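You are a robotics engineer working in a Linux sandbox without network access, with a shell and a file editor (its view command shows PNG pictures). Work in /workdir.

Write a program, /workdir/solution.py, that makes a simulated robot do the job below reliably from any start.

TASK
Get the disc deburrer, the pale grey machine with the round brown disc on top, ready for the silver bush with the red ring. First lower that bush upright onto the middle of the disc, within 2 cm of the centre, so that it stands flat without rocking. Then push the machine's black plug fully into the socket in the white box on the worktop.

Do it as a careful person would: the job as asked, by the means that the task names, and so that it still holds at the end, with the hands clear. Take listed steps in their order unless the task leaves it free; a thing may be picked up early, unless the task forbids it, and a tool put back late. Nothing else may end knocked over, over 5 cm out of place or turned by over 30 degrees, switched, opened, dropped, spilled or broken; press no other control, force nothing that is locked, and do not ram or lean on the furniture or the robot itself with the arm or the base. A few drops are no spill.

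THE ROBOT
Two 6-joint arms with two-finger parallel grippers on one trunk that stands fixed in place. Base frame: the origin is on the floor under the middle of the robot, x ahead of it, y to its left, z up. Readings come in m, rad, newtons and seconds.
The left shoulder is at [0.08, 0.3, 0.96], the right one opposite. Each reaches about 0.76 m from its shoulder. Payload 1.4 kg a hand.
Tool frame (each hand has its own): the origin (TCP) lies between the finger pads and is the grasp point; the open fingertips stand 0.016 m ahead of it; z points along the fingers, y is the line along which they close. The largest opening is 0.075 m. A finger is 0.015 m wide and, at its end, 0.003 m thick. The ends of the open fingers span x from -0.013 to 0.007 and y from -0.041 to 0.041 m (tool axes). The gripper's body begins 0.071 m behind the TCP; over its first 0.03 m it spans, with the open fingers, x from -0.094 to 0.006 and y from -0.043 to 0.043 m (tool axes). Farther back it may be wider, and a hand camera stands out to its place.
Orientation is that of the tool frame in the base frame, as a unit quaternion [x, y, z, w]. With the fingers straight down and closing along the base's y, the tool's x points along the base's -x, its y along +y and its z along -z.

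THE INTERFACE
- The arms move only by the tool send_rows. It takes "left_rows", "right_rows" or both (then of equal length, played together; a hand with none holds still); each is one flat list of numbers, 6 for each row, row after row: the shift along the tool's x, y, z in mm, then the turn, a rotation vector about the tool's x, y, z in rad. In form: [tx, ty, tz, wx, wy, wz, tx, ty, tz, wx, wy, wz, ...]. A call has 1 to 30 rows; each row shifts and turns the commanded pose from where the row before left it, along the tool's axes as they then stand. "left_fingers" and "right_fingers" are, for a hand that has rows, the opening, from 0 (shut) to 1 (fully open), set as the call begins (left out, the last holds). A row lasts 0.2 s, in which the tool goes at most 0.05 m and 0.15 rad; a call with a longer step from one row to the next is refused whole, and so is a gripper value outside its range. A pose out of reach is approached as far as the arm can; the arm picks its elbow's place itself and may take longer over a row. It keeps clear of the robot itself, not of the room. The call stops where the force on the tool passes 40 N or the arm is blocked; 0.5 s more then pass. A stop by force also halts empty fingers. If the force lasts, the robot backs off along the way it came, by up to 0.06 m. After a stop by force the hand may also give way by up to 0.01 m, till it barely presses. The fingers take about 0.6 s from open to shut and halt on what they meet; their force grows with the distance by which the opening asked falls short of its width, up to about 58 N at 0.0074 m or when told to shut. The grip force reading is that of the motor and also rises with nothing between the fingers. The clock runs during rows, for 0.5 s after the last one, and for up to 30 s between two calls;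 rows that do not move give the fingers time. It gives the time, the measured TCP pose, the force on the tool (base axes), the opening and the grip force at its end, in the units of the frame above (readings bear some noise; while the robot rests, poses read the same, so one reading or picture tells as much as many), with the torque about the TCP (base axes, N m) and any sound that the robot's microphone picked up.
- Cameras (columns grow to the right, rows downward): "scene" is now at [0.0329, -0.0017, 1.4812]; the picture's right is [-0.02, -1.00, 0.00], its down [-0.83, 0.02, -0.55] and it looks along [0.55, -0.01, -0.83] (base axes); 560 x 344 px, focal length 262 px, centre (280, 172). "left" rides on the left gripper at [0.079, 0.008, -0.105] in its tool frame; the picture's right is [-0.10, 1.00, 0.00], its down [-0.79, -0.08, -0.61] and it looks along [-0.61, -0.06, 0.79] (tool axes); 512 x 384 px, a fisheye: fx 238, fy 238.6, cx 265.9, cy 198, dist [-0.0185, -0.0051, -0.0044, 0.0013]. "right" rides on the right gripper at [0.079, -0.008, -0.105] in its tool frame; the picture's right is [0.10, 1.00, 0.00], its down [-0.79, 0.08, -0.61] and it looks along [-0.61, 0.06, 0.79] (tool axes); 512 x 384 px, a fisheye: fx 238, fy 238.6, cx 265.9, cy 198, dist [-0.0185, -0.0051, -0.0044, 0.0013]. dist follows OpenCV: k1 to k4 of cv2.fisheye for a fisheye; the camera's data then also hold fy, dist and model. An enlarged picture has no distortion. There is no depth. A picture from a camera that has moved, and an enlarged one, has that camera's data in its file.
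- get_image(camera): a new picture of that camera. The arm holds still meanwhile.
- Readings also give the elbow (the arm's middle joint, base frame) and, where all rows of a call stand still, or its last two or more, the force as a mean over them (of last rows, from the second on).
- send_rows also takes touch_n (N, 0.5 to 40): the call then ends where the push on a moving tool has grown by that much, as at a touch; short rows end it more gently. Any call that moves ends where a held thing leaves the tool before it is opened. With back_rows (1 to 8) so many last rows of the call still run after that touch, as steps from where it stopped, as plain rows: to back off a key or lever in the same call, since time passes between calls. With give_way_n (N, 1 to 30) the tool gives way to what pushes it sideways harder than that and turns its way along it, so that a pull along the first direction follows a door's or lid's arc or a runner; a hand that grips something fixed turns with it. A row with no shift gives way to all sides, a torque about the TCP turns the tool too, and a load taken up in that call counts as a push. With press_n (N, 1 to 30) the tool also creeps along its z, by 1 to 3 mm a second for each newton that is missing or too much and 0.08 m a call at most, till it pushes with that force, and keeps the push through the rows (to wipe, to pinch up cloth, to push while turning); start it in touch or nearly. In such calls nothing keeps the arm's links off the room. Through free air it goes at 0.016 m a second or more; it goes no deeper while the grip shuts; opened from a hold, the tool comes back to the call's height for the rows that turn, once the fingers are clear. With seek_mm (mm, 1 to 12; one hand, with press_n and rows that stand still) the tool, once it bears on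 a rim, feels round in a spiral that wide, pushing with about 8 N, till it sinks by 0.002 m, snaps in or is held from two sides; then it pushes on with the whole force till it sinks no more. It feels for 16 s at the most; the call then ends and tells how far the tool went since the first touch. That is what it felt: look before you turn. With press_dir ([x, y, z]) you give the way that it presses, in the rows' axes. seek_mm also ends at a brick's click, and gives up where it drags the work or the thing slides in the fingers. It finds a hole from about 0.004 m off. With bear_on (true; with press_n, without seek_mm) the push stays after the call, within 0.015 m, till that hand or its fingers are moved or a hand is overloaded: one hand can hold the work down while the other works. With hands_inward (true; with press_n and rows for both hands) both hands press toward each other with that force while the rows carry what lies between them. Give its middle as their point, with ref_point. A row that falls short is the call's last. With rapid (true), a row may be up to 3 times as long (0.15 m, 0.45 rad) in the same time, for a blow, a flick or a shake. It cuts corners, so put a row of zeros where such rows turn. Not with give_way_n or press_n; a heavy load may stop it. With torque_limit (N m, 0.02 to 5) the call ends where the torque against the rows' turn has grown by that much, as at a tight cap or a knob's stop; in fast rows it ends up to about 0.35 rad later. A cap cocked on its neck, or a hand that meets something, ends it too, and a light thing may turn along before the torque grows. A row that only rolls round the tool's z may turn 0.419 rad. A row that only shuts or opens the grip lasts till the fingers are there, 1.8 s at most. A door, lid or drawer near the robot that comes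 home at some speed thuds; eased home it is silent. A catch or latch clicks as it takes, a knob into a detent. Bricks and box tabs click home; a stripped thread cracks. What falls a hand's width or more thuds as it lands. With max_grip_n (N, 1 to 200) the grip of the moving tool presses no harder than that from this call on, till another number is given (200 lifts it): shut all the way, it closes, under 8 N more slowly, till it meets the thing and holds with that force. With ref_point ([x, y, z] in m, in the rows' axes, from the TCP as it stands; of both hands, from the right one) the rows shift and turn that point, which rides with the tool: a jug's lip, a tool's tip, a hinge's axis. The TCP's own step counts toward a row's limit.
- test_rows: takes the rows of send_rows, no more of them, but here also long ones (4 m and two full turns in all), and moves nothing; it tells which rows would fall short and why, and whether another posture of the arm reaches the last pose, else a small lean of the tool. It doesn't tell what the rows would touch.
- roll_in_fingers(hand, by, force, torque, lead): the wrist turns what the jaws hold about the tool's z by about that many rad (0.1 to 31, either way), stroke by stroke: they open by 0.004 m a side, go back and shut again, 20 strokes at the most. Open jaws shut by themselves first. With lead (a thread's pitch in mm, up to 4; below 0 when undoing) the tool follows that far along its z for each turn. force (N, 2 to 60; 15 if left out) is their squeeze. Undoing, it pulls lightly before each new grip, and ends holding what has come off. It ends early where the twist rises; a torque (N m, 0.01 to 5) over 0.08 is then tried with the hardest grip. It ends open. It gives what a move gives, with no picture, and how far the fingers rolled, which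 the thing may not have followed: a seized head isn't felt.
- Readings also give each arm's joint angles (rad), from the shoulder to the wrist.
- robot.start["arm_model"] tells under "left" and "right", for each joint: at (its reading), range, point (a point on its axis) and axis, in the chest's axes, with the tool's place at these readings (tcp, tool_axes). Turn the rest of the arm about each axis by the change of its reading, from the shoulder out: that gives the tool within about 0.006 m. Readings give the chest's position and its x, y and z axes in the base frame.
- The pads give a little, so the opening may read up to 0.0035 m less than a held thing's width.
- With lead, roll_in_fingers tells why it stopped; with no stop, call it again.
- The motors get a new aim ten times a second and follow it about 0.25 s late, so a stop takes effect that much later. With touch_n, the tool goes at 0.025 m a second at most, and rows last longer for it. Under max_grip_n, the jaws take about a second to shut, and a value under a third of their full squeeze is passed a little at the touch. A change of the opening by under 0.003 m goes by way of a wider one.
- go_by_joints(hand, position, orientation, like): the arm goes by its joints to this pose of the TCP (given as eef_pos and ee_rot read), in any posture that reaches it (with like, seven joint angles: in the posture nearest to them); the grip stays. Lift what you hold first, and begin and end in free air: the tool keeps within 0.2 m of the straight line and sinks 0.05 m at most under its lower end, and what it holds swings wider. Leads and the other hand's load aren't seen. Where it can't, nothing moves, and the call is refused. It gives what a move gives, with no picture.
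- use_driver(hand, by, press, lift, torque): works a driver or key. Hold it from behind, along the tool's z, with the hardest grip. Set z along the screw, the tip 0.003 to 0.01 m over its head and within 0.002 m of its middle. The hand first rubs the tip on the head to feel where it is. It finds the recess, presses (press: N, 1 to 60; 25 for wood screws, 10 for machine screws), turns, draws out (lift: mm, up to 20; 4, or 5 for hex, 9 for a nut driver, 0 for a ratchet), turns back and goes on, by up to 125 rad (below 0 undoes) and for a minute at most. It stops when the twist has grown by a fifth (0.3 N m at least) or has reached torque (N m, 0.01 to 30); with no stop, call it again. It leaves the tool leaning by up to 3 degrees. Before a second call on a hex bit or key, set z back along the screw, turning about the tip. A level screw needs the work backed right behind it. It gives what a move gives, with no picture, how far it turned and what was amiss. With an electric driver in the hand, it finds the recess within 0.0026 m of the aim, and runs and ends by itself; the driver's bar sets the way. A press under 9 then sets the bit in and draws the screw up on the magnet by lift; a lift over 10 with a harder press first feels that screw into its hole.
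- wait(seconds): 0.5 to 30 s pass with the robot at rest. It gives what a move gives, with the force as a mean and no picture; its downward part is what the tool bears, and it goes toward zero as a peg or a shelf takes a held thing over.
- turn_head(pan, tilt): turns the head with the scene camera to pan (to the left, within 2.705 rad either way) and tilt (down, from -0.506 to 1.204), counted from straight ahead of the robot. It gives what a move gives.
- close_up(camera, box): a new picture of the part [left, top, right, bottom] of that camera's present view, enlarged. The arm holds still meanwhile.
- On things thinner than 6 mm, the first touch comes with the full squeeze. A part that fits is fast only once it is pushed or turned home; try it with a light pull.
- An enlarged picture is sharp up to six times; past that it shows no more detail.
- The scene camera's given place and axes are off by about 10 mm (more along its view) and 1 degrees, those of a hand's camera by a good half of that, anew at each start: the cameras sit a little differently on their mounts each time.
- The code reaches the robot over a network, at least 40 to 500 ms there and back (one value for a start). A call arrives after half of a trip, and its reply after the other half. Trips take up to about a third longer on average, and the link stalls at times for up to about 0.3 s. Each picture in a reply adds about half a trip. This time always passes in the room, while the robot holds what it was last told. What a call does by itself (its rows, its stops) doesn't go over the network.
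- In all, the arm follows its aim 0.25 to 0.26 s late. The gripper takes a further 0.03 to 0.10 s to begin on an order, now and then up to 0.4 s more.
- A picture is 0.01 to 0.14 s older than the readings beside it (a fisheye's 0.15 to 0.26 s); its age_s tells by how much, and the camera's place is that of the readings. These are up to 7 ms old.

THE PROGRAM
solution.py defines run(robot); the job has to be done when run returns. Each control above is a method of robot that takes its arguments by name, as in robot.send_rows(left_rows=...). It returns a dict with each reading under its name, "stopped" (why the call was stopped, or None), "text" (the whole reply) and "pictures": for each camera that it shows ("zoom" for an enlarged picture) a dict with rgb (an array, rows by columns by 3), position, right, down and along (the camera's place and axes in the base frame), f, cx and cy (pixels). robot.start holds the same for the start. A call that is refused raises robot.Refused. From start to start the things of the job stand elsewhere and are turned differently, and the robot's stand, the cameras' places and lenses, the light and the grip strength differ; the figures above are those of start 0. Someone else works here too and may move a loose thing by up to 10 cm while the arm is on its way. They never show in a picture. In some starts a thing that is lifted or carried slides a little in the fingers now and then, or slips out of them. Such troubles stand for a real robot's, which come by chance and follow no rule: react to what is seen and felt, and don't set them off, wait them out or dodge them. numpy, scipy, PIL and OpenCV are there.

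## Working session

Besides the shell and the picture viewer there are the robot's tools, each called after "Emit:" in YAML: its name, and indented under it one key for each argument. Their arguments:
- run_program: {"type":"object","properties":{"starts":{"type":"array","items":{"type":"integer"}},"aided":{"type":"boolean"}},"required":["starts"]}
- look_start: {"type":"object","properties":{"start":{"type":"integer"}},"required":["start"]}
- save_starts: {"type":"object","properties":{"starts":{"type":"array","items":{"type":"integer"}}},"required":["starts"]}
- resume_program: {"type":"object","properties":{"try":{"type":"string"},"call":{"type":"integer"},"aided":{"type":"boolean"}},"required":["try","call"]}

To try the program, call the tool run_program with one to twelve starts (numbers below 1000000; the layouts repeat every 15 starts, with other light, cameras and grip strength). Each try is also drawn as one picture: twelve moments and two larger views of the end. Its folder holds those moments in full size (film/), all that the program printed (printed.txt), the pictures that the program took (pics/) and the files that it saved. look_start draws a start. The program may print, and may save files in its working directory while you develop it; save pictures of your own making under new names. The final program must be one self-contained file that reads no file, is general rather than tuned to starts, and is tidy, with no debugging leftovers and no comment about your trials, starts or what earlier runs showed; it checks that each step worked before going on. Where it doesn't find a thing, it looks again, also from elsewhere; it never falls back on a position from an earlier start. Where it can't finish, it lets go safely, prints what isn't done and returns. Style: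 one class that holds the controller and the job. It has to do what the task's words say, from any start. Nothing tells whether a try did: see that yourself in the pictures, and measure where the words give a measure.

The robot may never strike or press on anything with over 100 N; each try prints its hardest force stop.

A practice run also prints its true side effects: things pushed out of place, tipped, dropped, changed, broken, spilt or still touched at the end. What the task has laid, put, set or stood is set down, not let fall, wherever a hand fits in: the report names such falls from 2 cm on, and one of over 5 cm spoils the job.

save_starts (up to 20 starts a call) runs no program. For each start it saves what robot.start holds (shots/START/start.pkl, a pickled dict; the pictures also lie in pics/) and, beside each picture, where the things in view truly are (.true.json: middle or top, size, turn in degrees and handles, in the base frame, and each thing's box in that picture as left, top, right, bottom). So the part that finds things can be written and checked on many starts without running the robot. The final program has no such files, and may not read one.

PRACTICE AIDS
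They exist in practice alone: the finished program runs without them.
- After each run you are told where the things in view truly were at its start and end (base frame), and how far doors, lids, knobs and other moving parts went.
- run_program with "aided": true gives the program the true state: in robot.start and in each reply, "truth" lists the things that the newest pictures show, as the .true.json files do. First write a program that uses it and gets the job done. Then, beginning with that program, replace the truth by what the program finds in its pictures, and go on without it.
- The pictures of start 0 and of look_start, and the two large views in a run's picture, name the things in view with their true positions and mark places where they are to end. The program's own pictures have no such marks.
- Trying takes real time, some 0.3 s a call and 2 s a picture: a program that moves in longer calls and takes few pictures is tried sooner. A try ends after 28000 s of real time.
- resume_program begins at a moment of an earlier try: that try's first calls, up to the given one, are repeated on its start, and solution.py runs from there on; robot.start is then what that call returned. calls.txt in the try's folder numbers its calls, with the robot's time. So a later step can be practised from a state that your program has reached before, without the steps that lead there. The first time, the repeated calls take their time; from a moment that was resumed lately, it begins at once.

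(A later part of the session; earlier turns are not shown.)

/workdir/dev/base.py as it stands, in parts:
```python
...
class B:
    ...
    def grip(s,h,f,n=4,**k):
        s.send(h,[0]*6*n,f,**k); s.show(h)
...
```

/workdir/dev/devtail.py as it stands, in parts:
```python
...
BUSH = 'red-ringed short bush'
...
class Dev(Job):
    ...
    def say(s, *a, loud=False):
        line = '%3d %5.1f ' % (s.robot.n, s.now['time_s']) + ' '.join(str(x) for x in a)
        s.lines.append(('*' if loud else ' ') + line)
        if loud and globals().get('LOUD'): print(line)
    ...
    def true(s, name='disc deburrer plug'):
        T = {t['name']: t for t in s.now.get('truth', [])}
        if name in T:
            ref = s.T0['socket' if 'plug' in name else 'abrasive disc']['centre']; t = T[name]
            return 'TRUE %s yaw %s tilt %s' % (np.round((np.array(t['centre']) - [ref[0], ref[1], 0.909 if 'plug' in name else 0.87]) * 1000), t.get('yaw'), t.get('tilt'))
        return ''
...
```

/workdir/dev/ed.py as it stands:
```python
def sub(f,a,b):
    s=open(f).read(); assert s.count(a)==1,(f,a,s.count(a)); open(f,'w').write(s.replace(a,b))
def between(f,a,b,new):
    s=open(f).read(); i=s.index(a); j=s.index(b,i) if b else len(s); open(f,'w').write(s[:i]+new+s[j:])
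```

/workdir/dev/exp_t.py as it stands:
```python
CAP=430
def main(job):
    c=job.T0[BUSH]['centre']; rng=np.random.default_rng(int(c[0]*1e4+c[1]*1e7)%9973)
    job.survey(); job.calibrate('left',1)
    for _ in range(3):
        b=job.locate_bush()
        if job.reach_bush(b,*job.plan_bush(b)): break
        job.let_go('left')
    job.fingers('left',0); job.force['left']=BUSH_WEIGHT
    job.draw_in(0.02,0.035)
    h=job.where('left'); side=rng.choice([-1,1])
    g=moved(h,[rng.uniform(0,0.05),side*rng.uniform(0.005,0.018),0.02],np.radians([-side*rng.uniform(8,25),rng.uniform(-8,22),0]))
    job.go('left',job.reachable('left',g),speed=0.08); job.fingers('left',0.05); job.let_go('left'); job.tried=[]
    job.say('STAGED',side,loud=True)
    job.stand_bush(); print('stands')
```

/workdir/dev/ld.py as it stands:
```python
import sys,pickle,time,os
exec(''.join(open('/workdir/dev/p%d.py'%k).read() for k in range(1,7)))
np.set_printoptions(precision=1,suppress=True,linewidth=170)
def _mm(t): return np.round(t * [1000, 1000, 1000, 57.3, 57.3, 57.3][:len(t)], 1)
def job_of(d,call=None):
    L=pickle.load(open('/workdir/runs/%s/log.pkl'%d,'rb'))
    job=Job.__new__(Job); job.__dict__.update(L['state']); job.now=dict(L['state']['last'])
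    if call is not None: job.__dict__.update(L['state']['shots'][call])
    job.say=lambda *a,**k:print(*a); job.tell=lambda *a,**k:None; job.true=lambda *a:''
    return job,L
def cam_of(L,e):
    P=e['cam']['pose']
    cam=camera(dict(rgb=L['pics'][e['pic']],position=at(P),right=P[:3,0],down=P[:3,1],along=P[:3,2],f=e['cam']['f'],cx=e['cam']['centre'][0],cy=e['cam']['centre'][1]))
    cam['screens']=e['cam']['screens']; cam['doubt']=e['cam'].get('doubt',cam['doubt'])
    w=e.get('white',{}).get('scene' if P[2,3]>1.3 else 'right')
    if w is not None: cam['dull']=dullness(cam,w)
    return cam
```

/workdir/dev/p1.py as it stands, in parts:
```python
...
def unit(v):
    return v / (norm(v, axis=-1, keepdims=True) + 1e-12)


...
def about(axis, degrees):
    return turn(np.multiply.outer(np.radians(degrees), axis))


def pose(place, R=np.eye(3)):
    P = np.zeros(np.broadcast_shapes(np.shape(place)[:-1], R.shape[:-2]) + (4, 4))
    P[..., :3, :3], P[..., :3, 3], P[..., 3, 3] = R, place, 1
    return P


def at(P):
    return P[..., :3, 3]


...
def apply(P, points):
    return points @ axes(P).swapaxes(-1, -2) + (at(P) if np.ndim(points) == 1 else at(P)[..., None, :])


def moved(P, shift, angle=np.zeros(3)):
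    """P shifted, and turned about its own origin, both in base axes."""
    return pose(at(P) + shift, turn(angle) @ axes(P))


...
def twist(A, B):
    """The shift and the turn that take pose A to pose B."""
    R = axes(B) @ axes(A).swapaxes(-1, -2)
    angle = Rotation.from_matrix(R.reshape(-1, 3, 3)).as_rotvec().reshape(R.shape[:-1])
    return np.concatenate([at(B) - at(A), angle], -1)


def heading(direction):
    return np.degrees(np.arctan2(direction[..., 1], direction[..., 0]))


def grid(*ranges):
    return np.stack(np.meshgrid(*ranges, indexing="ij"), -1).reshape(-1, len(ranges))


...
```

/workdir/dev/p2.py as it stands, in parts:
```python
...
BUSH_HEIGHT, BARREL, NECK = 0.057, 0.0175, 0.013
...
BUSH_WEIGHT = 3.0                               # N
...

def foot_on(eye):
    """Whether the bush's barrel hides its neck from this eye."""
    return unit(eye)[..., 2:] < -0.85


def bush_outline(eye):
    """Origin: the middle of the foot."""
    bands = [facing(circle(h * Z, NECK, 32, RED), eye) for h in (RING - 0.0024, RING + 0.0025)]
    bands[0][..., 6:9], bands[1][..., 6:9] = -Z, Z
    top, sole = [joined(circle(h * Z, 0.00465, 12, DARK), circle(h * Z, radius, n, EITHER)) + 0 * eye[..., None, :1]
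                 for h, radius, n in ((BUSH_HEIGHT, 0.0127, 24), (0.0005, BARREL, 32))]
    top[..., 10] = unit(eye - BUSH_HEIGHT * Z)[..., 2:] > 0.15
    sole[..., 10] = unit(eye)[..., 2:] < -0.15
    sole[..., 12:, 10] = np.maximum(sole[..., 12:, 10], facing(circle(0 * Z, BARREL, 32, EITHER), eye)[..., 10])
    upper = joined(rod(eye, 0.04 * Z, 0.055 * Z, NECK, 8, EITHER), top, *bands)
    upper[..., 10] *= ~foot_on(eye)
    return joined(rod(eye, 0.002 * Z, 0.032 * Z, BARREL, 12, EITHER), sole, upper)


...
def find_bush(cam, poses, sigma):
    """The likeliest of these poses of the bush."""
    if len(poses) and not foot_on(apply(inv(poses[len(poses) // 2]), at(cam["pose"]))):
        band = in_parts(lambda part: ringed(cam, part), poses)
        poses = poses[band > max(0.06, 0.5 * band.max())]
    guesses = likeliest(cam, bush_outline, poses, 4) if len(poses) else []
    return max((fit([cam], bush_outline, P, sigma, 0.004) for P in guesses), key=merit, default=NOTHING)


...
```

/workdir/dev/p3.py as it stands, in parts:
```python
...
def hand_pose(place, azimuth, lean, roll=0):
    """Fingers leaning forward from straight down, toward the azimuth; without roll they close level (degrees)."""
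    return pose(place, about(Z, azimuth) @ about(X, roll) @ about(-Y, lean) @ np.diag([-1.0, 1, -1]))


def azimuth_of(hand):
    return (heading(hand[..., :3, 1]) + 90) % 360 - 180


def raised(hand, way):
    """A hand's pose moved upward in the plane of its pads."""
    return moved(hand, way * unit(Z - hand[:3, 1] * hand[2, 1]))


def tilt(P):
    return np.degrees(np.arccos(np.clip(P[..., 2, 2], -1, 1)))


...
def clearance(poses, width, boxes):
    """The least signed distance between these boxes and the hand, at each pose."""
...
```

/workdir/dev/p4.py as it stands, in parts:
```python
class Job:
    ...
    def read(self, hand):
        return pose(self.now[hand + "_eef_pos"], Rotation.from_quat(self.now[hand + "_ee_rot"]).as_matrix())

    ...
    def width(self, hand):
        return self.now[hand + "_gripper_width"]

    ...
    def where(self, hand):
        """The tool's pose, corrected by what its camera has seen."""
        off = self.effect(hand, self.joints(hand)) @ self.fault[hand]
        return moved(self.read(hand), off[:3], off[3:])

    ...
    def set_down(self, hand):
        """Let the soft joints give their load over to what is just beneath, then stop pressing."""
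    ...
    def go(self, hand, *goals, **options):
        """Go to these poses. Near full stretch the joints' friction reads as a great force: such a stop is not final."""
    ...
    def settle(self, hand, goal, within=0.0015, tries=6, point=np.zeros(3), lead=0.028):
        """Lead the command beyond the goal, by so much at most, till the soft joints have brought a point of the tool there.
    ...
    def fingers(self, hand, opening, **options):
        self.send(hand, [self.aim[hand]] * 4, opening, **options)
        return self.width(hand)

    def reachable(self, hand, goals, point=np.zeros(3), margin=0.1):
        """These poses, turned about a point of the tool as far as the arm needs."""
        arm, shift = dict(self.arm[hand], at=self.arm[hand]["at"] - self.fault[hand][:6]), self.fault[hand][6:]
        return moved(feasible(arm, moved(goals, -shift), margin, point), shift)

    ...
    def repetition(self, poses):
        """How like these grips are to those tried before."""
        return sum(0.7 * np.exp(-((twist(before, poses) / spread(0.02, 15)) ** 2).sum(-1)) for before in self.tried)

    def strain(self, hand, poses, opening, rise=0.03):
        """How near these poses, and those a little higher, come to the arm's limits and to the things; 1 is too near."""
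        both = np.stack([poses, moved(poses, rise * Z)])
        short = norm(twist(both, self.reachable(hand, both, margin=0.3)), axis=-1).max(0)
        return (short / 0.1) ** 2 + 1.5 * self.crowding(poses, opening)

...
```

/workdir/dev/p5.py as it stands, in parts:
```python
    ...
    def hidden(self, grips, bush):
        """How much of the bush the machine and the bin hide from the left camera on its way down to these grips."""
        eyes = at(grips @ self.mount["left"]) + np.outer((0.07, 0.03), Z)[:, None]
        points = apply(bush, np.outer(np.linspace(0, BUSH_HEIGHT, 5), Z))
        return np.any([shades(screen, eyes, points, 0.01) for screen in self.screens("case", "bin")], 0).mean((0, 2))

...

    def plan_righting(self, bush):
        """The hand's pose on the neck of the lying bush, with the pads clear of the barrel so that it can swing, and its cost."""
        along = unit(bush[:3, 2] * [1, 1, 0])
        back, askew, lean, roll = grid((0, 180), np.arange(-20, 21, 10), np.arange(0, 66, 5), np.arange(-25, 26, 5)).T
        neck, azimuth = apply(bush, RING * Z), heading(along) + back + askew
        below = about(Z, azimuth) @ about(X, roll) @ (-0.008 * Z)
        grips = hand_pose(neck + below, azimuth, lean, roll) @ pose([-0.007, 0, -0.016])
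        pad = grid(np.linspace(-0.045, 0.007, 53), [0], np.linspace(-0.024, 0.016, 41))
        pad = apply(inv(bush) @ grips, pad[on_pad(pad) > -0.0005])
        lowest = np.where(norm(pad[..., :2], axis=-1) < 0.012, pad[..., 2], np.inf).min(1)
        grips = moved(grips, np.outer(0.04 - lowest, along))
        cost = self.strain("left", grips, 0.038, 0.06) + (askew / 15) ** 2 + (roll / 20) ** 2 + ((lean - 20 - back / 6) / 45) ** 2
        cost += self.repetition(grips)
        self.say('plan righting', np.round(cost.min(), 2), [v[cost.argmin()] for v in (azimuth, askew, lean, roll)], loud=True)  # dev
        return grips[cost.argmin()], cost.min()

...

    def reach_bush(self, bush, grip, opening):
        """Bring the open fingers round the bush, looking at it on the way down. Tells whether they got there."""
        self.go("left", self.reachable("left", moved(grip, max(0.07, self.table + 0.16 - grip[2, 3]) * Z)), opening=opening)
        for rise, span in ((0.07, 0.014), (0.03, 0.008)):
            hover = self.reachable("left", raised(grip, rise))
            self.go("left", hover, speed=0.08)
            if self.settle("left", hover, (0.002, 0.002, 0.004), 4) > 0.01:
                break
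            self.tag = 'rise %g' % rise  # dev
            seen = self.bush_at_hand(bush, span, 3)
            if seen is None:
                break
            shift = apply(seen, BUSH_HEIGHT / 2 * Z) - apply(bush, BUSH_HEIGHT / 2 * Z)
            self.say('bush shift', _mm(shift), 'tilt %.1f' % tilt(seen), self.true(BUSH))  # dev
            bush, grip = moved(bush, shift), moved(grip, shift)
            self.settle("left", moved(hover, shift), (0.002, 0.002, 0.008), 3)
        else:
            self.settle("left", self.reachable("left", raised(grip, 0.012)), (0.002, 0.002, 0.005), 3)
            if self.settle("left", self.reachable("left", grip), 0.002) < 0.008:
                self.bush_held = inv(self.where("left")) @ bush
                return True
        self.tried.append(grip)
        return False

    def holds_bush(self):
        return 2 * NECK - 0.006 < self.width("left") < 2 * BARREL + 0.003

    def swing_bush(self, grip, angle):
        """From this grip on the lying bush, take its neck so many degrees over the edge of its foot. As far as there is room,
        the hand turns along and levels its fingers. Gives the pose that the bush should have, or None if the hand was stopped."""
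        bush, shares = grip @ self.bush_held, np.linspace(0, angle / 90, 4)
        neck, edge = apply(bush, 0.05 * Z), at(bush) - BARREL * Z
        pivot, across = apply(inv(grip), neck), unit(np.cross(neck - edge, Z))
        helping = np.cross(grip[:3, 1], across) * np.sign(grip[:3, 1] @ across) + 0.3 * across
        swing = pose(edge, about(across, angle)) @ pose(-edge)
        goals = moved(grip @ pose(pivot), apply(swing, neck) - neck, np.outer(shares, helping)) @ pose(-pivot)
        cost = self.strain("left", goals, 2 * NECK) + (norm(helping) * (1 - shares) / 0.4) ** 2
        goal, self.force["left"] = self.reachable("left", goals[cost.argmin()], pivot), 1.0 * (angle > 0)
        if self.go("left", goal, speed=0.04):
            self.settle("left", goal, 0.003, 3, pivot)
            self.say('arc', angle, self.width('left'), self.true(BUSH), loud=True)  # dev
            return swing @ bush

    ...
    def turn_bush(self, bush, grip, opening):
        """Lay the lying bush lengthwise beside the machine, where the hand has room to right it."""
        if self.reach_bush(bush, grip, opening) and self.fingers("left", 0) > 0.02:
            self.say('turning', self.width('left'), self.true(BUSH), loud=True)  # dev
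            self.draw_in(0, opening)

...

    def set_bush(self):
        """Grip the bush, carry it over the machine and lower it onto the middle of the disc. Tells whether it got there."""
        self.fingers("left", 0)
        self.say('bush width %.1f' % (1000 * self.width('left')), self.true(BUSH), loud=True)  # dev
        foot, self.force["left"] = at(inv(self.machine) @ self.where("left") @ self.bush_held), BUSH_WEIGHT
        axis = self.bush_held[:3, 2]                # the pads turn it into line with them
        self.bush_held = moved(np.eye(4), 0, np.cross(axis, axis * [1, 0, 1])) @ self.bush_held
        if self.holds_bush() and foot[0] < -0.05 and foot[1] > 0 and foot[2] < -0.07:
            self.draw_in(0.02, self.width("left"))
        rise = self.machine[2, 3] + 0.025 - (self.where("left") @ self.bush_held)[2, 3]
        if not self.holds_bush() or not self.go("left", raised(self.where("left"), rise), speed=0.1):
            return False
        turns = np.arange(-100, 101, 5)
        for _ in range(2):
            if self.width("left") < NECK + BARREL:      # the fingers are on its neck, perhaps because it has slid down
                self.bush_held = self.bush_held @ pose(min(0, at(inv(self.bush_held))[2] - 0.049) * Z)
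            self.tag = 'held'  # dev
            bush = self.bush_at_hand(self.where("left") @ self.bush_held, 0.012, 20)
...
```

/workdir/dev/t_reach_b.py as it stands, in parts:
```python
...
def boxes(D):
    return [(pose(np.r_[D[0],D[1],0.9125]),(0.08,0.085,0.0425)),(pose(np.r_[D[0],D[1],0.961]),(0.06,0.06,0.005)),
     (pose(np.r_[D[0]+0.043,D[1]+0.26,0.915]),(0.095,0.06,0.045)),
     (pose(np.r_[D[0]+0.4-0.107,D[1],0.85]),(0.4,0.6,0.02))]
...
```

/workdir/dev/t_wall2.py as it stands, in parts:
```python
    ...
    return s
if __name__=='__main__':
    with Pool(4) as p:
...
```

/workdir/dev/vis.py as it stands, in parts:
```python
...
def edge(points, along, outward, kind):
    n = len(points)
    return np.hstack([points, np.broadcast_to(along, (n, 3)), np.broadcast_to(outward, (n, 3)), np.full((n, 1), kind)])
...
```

```bash
cd /workdir/dev
cat > t_rr.py <<'E'
exec(open('/workdir/dev/ld.py').read())
for d in ('089_start14','089_start0','089_start1','089_start9'):
    job,L=job_of(d,30); job.say=lambda *a,**k:None
    print(d,np.round(at(job.machine),3)*1000, np.round(job.arm['left']['range'],2).tolist() if d=='089_start14' else '')
    leans=np.arange(-10,111,10); print('          ',' '.join('%5d'%l for l in leans))
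    for x in (-0.09,-0.06,-0.03):
      for h in (0.018,0.05):
        p=apply(job.machine,np.array([x,0.143,job.table+h-job.machine[2,3]]))
        P=hand_pose(p+0*leans[:,None],0*leans,leans)
        short=norm(twist(P,job.reachable('left',P,margin=0.1))[:,3:],axis=-1)
        gap=clearance(P,0.045,job.boxes.values())
        print('%5d %3d '%(x*1000,h*1000),' '.join('%2d/%2d'%(np.degrees(s),max(-9,min(99,g*1000))) for s,g in zip(short,gap)))
E
python3 t_rr.py
```

```text
089_start14 [559.  19. 951.] [[-2.58, 3.02], [-1.54, 2.06], [0.03, 3.05], [-1.54, 1.54], [0.03, 3.11], [-2.06, 2.06]]
             -10     0    10    20    30    40    50    60    70    80    90   100   110
  -90  18   7/ 1  0/ 1  0/ 1  0/ 0  0/ 0  0/ 1  0/ 2  0/ 3  0/ 5  0/ 8  3/10 13/ 2 23/-5
  -90  50  11/10  2/15  0/16  0/17  0/18  0/20  0/22  0/24  0/25  0/28  0/29 10/29 20/ 8
  -60  18  12/ 1  2/ 1  0/ 1  0/ 0  0/ 0  0/ 1  0/ 2  0/ 3  0/ 5  0/ 8  1/10 11/ 0 21/-9
  -60  50  15/10  6/15  0/14  0/14  0/16  0/16  0/15  0/15  0/17  0/18  0/17  8/ 0 18/-9
  -30  18  18/ 1  8/ 1  0/ 1  0/ 0  0/ 0  0/ 1  0/ 2  0/ 3  0/ 4  0/-2  0/-9  9/-9 19/-9
  -30  50  20/10 11/15  1/14  0/14  0/12  0/ 9  0/ 8  0/10  0/11  0/ 0  0/-9  6/-9 16/-9
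089_start0 [606.  19. 973.] 
             -10     0    10    20    30    40    50    60    70    80    90   100   110
  -90  18  11/ 1  2/ 1  0/ 1  0/ 0  0/ 0  0/ 1  0/ 2  0/ 3  0/ 5  0/ 8  3/10 13/ 2 23/-5
  -90  50  14/ 9  5/14  0/16  0/17  0/18  0/20  0/22  0/24  0/26  0/28  0/29 10/29 20/10
  -60  18  18/ 1  9/ 1  0/ 1  0/ 0  0/ 0  0/ 1  0/ 2  0/ 3  0/ 5  0/ 8  1/10 11/ 0 21/-9
  -60  50  21/ 9 11/14  2/15  0/15  0/16  0/16  0/15  0/16  0/18  0/19  0/19  8/ 1 18/-9
  -30  18  25/ 1 15/ 1  6/ 1  0/ 0  0/ 0  0/ 1  0/ 2  0/ 3  0/ 5  0/ 0  0/-9  9/-9 19/-9
  -30  50  27/ 9 18/14  8/15  0/14  0/12  0/10  0/ 9  0/11  0/12  0/ 0  0/-9  6/-9 16/-9
089_start1 [652.  -3. 972.] 
             -10     0    10    20    30    40    50    60    70    80    90   100   110
  -90  18  23/ 1 13/ 1  4/ 1  0/ 0  0/ 0  0/ 1  0/ 2  0/ 3  0/ 5  0/ 8  0/10  9/ 2 19/-5
  -90  50  25/12 16/15  6/16  0/17  0/18  0/19  0/22  0/24  0/25  0/27  0/29  6/28 16/ 9
  -60  18  29/ 1 20/ 1 10/ 1  1/ 0  0/ 0  0/ 1  0/ 2  0/ 3  0/ 5  0/ 8  0/10  7/ 0 17/-9
  -60  50  32/12 22/15 13/14  3/14  0/15  0/16  0/15  0/15  0/17  0/17  0/17  4/ 0 14/-9
  -30  18  36/ 1 26/ 1 17/ 1  7/ 0  0/ 0  0/ 1  0/ 2  0/ 3  0/ 5  0/-1  0/-9  4/-9 14/-9
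  -30  50  38/12 29/15 19/14  9/13  0/11  0/ 9  0/ 7  0/ 9  0/10  0/ 0  0/-9  2/-9 12/-9
089_start9 [ 583. -108.  963.] 
             -10     0    10    20    30    40    50    60    70    80    90   100   110
  -90  18  22/ 1 13/ 2  5/ 1  0/ 0  0/ 0  0/ 1  0/ 2  0/ 3  0/ 5  0/ 8  0/10  6/ 2 16/-4
  -90  50  25/10 16/15  8/17  0/18  0/19  0/20  0/23  0/24  0/25  0/28  0/29  4/28 14/10
  -60  18  28/ 1 19/ 2 11/ 1  2/ 0  0/ 0  0/ 1  0/ 2  0/ 3  0/ 5  0/ 8  0/10  4/ 0 14/-9
  -60  50  31/10 22/15 13/15  5/14  0/16  0/17  0/16  0/15  0/18  0/18  0/19  2/ 1 12/-9
  -30  18  34/ 1 25/ 2 17/ 1  8/ 0  0/ 0  0/ 1  0/ 2  0/ 3  0/ 5  0/ 0  0/-9  2/-9 12/-9
  -30  50  37/10 28/15 19/15 10/14  2/12  0/10  0/ 8  0/10  0/11  0/ 0  0/-9  0/-9 10/-9
```

```bash
cd /workdir; awk '$1=="*"&&$2>=66&&$2<=87 || $1+0>=66&&$1+0<=87' runs/089_start6/lines.txt | cut -c1-170; echo; awk '$1=="*"&&$2>=75&&$2<=122 || $1+0>=75&&$1+0<=122' runs/089_start13/lines.txt | cut -c1-170; grep -h " bush 0\.[0-4]" runs/089_start*/lines.txt | wc -l;  grep -h " bush 0\.[5-9]" runs/089_start*/lines.txt | wc -l
```

```text
  68 141.2 settle left 1.4 1 [ 0.9 -0.2 -1.   0.1  0.1  0.2] lead [-7.  -1.9  2.1 -0.3  0.6 -0.3]
* 68 141.2 drawn in 0.034 TRUE [-33. 140.  18.] yaw 61.0 tilt 89
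* 68 141.2 failed 0.034 TRUE [-33. 140.  18.] yaw 61.0 tilt 89
  73 156.6 bearings left True 0.83 1.00 [-0.4  0.  -0.1  0.  -0.   0.2]
* 74 156.6 bush from head [-67.2 140.5 -80.3] TRUE [-34. 139.  18.] yaw 81.0 tilt 90
* 74 156.6 plan righting 0.5 [np.float64(-8.509691598312589), np.int64(0), np.int64(35), np.int64(0)]
* 74 156.6 plan turning 0.78 [np.float64(-8.509691598312589), np.int64(0), np.int64(25), np.int64(0)]
  78 179.1 settle left 1.2 1 [ 0.5  0.4 -1.   0.2  0.2 -0. ] lead [ 0.3 -0.9  6.1 -0.4 -0.7 -0. ]
  80 180.8 bush 0.00 0.00
* 80 180.8 failed 0.0401 TRUE [-38. 179.  18.] yaw -61.0 tilt 90
  86 199.9 bearings left True 0.82 1.00 [ 0.3 -0.6 -0.  -0.   0.  -0. ]
* 87 199.9 bush from head [-68.4 161.6 -79.9] TRUE [-38. 179.  18.] yaw -61.0 tilt 90
* 87 199.9 plan righting 41.81 [np.float64(50.88006634213749), np.int64(20), np.int64(45), np.int64(15)]
* 87 199.9 plan turning 0.89 [np.float64(30.880066342137482), np.int64(0), np.int64(40), np.int64(0)]

* 75 138.9 bush from head [-58.4 139.2 -79.8] TRUE [-25. 140.  17.] yaw 86.0 tilt 90
* 75 138.9 plan righting 0.68 [np.float64(-3.5337903363948833), np.int64(0), np.int64(45), np.int64(0)]
* 75 138.9 plan turning 0.85 [np.float64(-9.533790336394883), np.int64(-6), np.int64(35), np.int64(0)]
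  79 158.5 settle left 3.7 1 [-0.4  0.2  3.7 -0.1 -0.  -0.3] lead [ -0.3  -1.8 -12.4   0.6   1.    0.4]
  81 159.8 bush 0.71 1.00
  81 159.8 bush shift [0.2 5.6 3.8] tilt 91.4 TRUE [-25. 140.  17.] yaw 86.0 tilt 90
  84 164.1 settle left 6.8 3 [-1.   1.3 -6.6  0.1  0.7  0. ] lead [ 0.9  0.8  7.4  0.  -0.9  0.1]
  85 167.1 settle left 3.2 0 [ 0.4  0.1 -3.2  0.1  0.5  0.1] lead [ 0.5 -0.3  2.8 -0.1 -0.5 -0.2]
  87 169.7 bush 0.00 0.00
* 87 169.7 failed 0.0401 TRUE [-25. 140.  17.] yaw 86.0 tilt 90
  93 187.3 bearings left True 0.81 1.00 [-0.2  0.2 -0.2 -0.   0.   0. ]
* 94 187.3 bush from head [-58.5 139.3 -79.7] TRUE [-25. 140.  17.] yaw 86.0 tilt 90
* 94 187.3 plan righting 1.31 [np.float64(-3.566216297590039), np.int64(0), np.int64(45), np.int64(0)]
* 94 187.3 plan turning 0.83 [np.float64(-9.566216297590039), np.int64(-6), np.int64(35), np.int64(0)]
 101 210.6 settle left 7.8 4 [-1.4  0.8 -7.6  0.3  1.   0. ] lead [ 1.  -3.4  1.7  0.2 -0.6  0.1]
 103 212.2 bush 0.68 1.00
 103 212.2 bush shift [-0.2  5.7  5. ] tilt 91.4 TRUE [-25. 140.  17.] yaw 86.0 tilt 90
 106 216.8 settle left 1.1 3 [-0.1 -1.1  0.   0.  -0.2 -0.1] lead [ 1.6  1.9  5.6 -0.  -0.6 -0. ]
 108 221.5 settle left 2.6 1 [ 0.2  0.2 -2.6  0.   0.3 -0.1] lead [ 1.5  0.4  5.6 -0.1 -0.7  0.1]
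 110 222.9 bush 0.49 1.00
 110 222.9 bush shift [ 2.4  2.9 -1.8] tilt 90.1 TRUE [-25. 140.  17.] yaw 86.0 tilt 90
 112 225.7 settle left 2.7 2 [-1.1  1.2 -2.1  0.1  0.2 -0. ] lead [ 2.   1.1  5.2  0.1 -0.5  0.2]
 114 228.4 settle left 1.9 2 [-0.2  0.8  1.7  0.1  0.1  0.1] lead [ 1.6 -0.2  0.4  0.  -0.6  0.1]
 119 234.3 settle left 1.5 5 [ 1.4 -0.1  0.5  0.1  0.2 -0. ] lead [-0.7 -0.7 -8.8  0.5  0.7  0.1]
 122 240.1 settle left 2.0 1 [ 1.2  0.1 -1.5  0.1 -0.1  0.2] lead [ 1.8 -4.8 13.1 -0.3 -1.7 -0.2]
20
117
```

```bash
cd /workdir/dev; mkdir -p old/v89; cp p?.py old/v89/; python3 - <<'E'
from ed import *
between('p5.py','''    def plan_righting(self, bush):''','''    def reach_bush(self, bush, grip, opening):''','''    def lane(self, ahead):
        """A place on the free strip of worktop beside the machine, so far ahead of the disc's middle."""
        return apply(self.machine, np.array([ahead, 0.143, self.table - self.machine[2, 3]]))

    def nearest_lean(self, lean):
        """How near the hand can come to this lean at the front of the free strip, where its camera clears the worktop's edge."""
        limits = self.reachable("left", hand_pose(self.lane(-0.087) + 0.03 * Z, 0, np.array([0, 95])))
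        return np.clip(lean, *180 - tilt(limits))

    def plan_righting(self, bush):
        """The hand's pose on the barrel or the neck of the lying bush, and its opening. Best is a steep or a level grip,
        from which the wrist can turn the bush upright; any other serves to take it to a better place."""
        neck, back, askew, lean, roll = grid((0, 1), (0, 180), range(-42, 43, 6), range(0, 91, 5), range(-20, 21, 10)).T
        azimuth, opening = heading(bush[:3, 2]) + back + askew, 0.048 - 0.007 * neck + 0.0003 * np.abs(askew)
        grips = hand_pose(apply(bush, np.outer(0.021 + 0.031 * neck, Z)), azimuth, lean, roll) @ pose([0.002, 0, -0.007])
        upright = lean + 90 - back
        cost = self.strain("left", grips, opening, 0.03, 0.15) + (askew / (35 - 20 * neck)) ** 2 + (roll / 20) ** 2 + 0.7 * neck
        cost += np.minimum(((upright - self.nearest_lean(upright)) / 18) ** 2, 2 + ((lean - 40) / 25) ** 2)
        best = np.argmin(cost + 2 * self.hidden(grips, bush) + self.repetition(grips))
        self.say('plan righting', np.round(cost[best], 2), [int(v[best]) for v in (neck, back, (azimuth + 180) % 360 - 180, askew, lean, roll)], loud=True)  # dev
        return grips[best], opening[best]

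''')
sub('p5.py','''        self.go("left", self.reachable("left", moved(grip, max(0.07, self.table + 0.16 - grip[2, 3]) * Z)), opening=opening)
        for rise, span in ((0.07, 0.014), (0.03, 0.008)):
            hover = self.reachable("left", raised(grip, rise))
''','''        level = tilt(grip) < 108                    # then the camera ends below the worktop: the hand looks more steeply
        looking = pose(0 * Z, about(Y, 30 * level))
        above = moved(grip @ looking, max(0.07, self.table + 0.16 - grip[2, 3]) * Z)
        self.go("left", self.reachable("left", above), opening=opening)
        for rise, span in ((0.07, 0.014), (0.03, 0.008)):
            hover = self.reachable("left", raised(grip @ looking, rise))
''')
sub('p5.py','''        else:
            self.settle("left", self.reachable("left", raised(grip, 0.012))''','''        else:
            if level:
                self.go("left", self.reachable("left", raised(grip, 0.035)), speed=0.08)
            self.settle("left", self.reachable("left", raised(grip, 0.012))''')
between('p5.py','''    def swing_bush(self, grip, angle):''','''    def set_bush(self):''','''    def grip_bush(self):
        """Shut the fingers, whose pads turn the bush into line with them. Tells whether they hold it."""
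        self.fingers("left", 0)
        axis = self.bush_held[:3, 2]
        self.bush_held = moved(np.eye(4), 0, np.cross(axis, unit(axis * [1, 0, 1]))) @ self.bush_held
        self.say('bush width %.1f' % (1000 * self.width('left')), self.true(BUSH), loud=True)  # dev
        return self.holds_bush()

    def draw_in(self, ahead, rise):
        """Take the held bush, low over the worktop, to a place on the free strip. The hand comes to point ahead."""
        here, middle = moved(self.where("left"), rise * Z), pose(apply(self.bush_held, BUSH_HEIGHT / 2 * Z))
        shift = (self.lane(ahead) - at(here @ middle)) * [1, 1, 0]
        goals = moved(here @ middle, shift, np.outer(np.radians(np.arange(-90, 91, 5)), Z)) @ inv(middle)
        goal = goals[np.argmin(self.strain("left", goals, self.width("left"), 0.03, 0.15) + (azimuth_of(goals) / 10) ** 2)]
        way = self.reachable("left", np.array([here, moved(here, shift * Y), goal]))
        if self.go("left", *way, speed=0.05):
            self.settle("left", way[-1], 0.005, 3)
        self.say('drawn in', self.width('left'), self.true(BUSH), loud=True)  # dev

    def right_bush(self, bush):
        """Take the lying bush to the free strip and, if the grip allows, turn it so far up that it settles on its foot."""
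        if not self.reach_bush(bush, *self.plan_righting(bush)) or not self.grip_bush():
            return
        upright = np.degrees(np.arctan2(-self.bush_held[0, 2], -self.bush_held[2, 2]))
        lean = self.nearest_lean(upright)
        self.say('upright %.0f lean %.0f' % (upright, lean), loud=True)  # dev
        if abs(upright - lean) > 27:
            ahead = apply(inv(self.machine) @ bush, BUSH_HEIGHT / 2 * Z)[0]
            return self.draw_in(np.clip(ahead - 0.012, -0.085, -0.06), 0)
        self.force["left"] = BUSH_WEIGHT
        self.draw_in(-0.08, 0.008)
        hands = hand_pose(0 * Z, 0, np.linspace(180 - tilt(self.where("left")), lean, 4)[1:])
        bushes = hands @ self.bush_held
        lowest = bushes[:, 2, 3] - BARREL * np.sin(np.radians(tilt(bushes)))
        shifts = self.lane(-0.08) - apply(bushes, BUSH_HEIGHT / 2 * Z) * [1, 1, 0] + np.outer(0.012 - lowest, Z)
        way = self.reachable("left", moved(hands, shifts))
        if self.holds_bush() and self.go("left", *way, speed=0.08):
            self.settle("left", way[-1], 0.004, 3)
            self.say('turned', self.width('left'), self.true(BUSH), loud=True)  # dev
            if self.holds_bush():
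                self.set_down("left")

''')
between('p5.py','''        self.fingers("left", 0)
        self.say('bush width %.1f' % (1000 * self.width('left')), self.true(BUSH), loud=True)  # dev
        foot,''','''        rise = self.machine[2, 3] + 0.025 - (self.where''','''        if not self.grip_bush():
            return False
        foot, self.force["left"] = at(inv(self.machine) @ self.where("left") @ self.bush_held), BUSH_WEIGHT
        if foot[0] < -0.05 and foot[1] > 0 and foot[2] < -0.07:     # near the worktop's edge
            self.draw_in(-0.03, 0.02)
''')
sub('p4.py','''    def strain(self, hand, poses, opening, rise=0.03):''','''    def strain(self, hand, poses, opening, rise=0.03, margin=0.3):''')
sub('p4.py','''self.reachable(hand, both, margin=0.3))''','''self.reachable(hand, both, margin=margin))''')
sub('p2.py','''    if len(poses) and not foot_on(apply(inv(poses[len(poses) // 2]), at(cam["pose"]))):
''','''    if len(poses) and unit(apply(inv(poses[len(poses) // 2]), at(cam["pose"])))[2] > -0.6:     # its ring is in view
''')
sub('p2.py','''def foot_on(eye):
    """Whether the bush's barrel hides its neck from this eye."""
    return unit(eye)[..., 2:] < -0.85


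''','')
sub('p2.py','''    upper[..., 10] *= ~foot_on(eye)
''','''    upper[..., 10] *= unit(eye)[..., 2:] > -0.85    # else the barrel hides the neck
''')
E
cat > t_lie.py <<'E'
exec(open('/workdir/dev/ld.py').read())
from multiprocessing import Pool
def one(a):
    d,x,y=a
    job,L=job_of(d,30); out=[]; job.say=lambda *a,**k:out.append('%5.1f %-28s'%(a[1],str(a[2]).replace(' ','')))
    job.tried=[]
    for hd in (0,180,50,130,230,310):
        R=about(Z,hd)@about(Y,90)
        mid=apply(job.machine,np.array([x,y,job.table+BARREL-job.machine[2,3]]))
        b=pose(mid,R)@pose(-0.0285*Z)
        job.plan_righting(b)
    return '%s %4d %4d %s '%(d[9:],x*1000,y*1000,np.round(job.nearest_lean(np.array([-50,150]))))+''.join(out)
if __name__=='__main__':
    with Pool(2) as p:
        for s in p.map(one,[(d,x,y) for d in ('089_start14','089_start0','089_start1','089_start9') for x,y in ((-0.06,0.143),(0,0.143))]): print(s)
E
time python3 t_lie.py
```

```text
14  -60  143 [ 0. 88.]   0.6 [0,0,0,0,5,0]                 0.4 [0,180,0,0,85,0]              0.8 [0,0,62,12,5,0]               1.1 [0,180,-20,30,85,0]           1.4 [0,180,14,-36,90,0]           2.2 [0,0,-50,0,15,-10]          
14    0  143 [ 0. 88.]   1.5 [0,0,0,0,15,0]                2.4 [1,180,0,0,75,0]              4.2 [0,0,20,-30,20,-10]           2.6 [0,180,-44,6,35,0]            4.1 [0,180,32,-18,35,-10]         2.7 [0,0,-44,6,20,0]            
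0  -60  143 [ 4. 88.]   0.8 [0,0,0,0,10,0]                0.5 [0,180,6,6,90,0]              1.6 [0,0,62,12,10,0]              1.2 [0,180,-26,24,85,0]           1.4 [0,180,20,-30,90,0]           2.2 [0,0,-74,-24,10,10]         
0    0  143 [ 4. 88.]   2.4 [0,0,-6,-6,20,0]              2.4 [1,180,0,0,75,0]              5.4 [0,0,8,-42,20,-10]            3.3 [0,180,-38,12,30,0]           4.6 [0,180,8,-42,35,0]            4.5 [1,0,-38,12,40,0]           
1  -60  143 [15. 92.]   1.6 [0,0,-6,-6,20,0]              1.0 [0,180,0,0,90,0]              1.8 [0,0,56,6,10,-10]             1.8 [0,180,-20,30,90,0]           2.1 [0,180,14,-36,90,0]           2.2 [0,0,-50,0,25,0]            
1    0  143 [15. 92.]   2.6 [0,0,0,0,40,0]                2.6 [0,180,0,0,40,0]              5.8 [0,0,8,-42,30,-10]            3.7 [0,180,-26,24,35,0]           4.4 [0,180,32,-18,40,-10]         4.0 [0,0,-44,6,30,10]           
9  -60  143 [16. 94.]   1.6 [0,0,-6,-6,20,0]              1.0 [0,180,0,0,90,0]              1.9 [0,0,62,12,10,-10]            1.8 [0,180,-20,30,90,0]           1.4 [0,0,-148,-18,0,10]           1.9 [0,0,-38,12,20,0]           
9    0  143 [16. 94.]   2.6 [0,0,0,0,40,0]                2.6 [0,180,0,0,40,0]              7.2 [1,0,26,-24,45,0]             4.0 [0,180,-38,12,35,10]          4.9 [0,180,32,-18,40,-10]         5.6 [0,0,-8,42,40,10]           
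real	0m27.896s
user	0m49.851s
sys	0m2.415s
```

```bash
cd /workdir/dev; ls; cat exp_t.py; wc -l p?.py; ls old
```

```text
all.png
base.py
bench.py
bench2.pkl
bench2.py
bench_out.pkl
benchh.pkl
benchh.py
data.py
devtail.py
dv.py
ed.py
exp1.py
exp10.py
exp11.py
exp12.py
exp13.py
exp14.py
exp15.py
exp16.py
exp17.py
exp18.py
exp2.py
exp3.py
exp4.py
exp5.py
exp6.py
exp7.py
exp8.py
exp9.py
exp_d.py
exp_n.py
exp_p.py
exp_q.py
exp_r.py
exp_s.py
exp_t.py
exp_w.py
final.sh
fixed.py
fr.py
fr2.py
geo.py
ident.py
kin.py
ld.py
lp.py
mk.sh
mv.py
old
ov.py
p1.py
p2.py
p3.py
p4.py
p5.py
p6.py
pinch.py
prof.py
reach.py
sheet.py
show.py
sm.sh
t.png
t0.py
t2.png
t_all.py
t_at.py
t_b.py
t_bin.py
t_blk.py
t_bush.py
t_c.py
t_col.py
t_cord.py
t_dbg.py
t_dg.py
t_dg2.py
t_fl.py
t_fuse.py
t_g.py
t_gen.py
t_h.py
t_h2.py
t_ik.py
t_k.py
t_k2.py
t_kinds.py
t_lay.py
t_lf.py
t_lie.py
t_ly.py
t_m.py
t_mach.py
t_mem.py
t_model.py
t_mv.py
t_or.py
t_pb.py
t_pins.py
t_plan.py
t_plan2.py
t_plug.py
t_plug2.py
t_plug3.py
t_prof.py
t_q.py
t_r.py
t_reach.py
t_reach_b.py
t_right.py
t_rr.py
t_seam.py
t_site.py
t_sock.py
t_sock2.py
t_sock3.py
t_stick.py
t_sw.py
t_tip.py
t_top.py
t_tri.py
t_v.py
t_wall.py
t_wall2.py
t_x.py
tile.py
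vis.py
z0.png
CAP=430
def main(job):
    c=job.T0[BUSH]['centre']; rng=np.random.default_rng(int(c[0]*1e4+c[1]*1e7)%9973)
    job.survey(); job.calibrate('left',1)
    for _ in range(3):
        b=job.locate_bush()
        if job.reach_bush(b,*job.plan_bush(b)): break
        job.let_go('left')
    job.fingers('left',0); job.force['left']=BUSH_WEIGHT
    job.draw_in(0.02,0.035)
    h=job.where('left'); side=rng.choice([-1,1])
    g=moved(h,[rng.uniform(0,0.05),side*rng.uniform(0.005,0.018),0.02],np.radians([-side*rng.uniform(8,25),rng.uniform(-8,22),0]))
    job.go('left',job.reachable('left',g),speed=0.08); job.fingers('left',0.05); job.let_go('left'); job.tried=[]
    job.say('STAGED',side,loud=True)
    job.stand_bush(); print('stands')
  278 p1.py
  280 p2.py
  180 p3.py
  282 p4.py
  239 p5.py
  421 p6.py
 1680 total
p1.py
p2.py
p2_071.py
p3.py
p4.py
p5.py
p6.py
p6_071.py
sol074.py
sol076.py
v48
v68
v69
v73
v74
v75
v76
v77
v79
v80
v83
v86
v89
```

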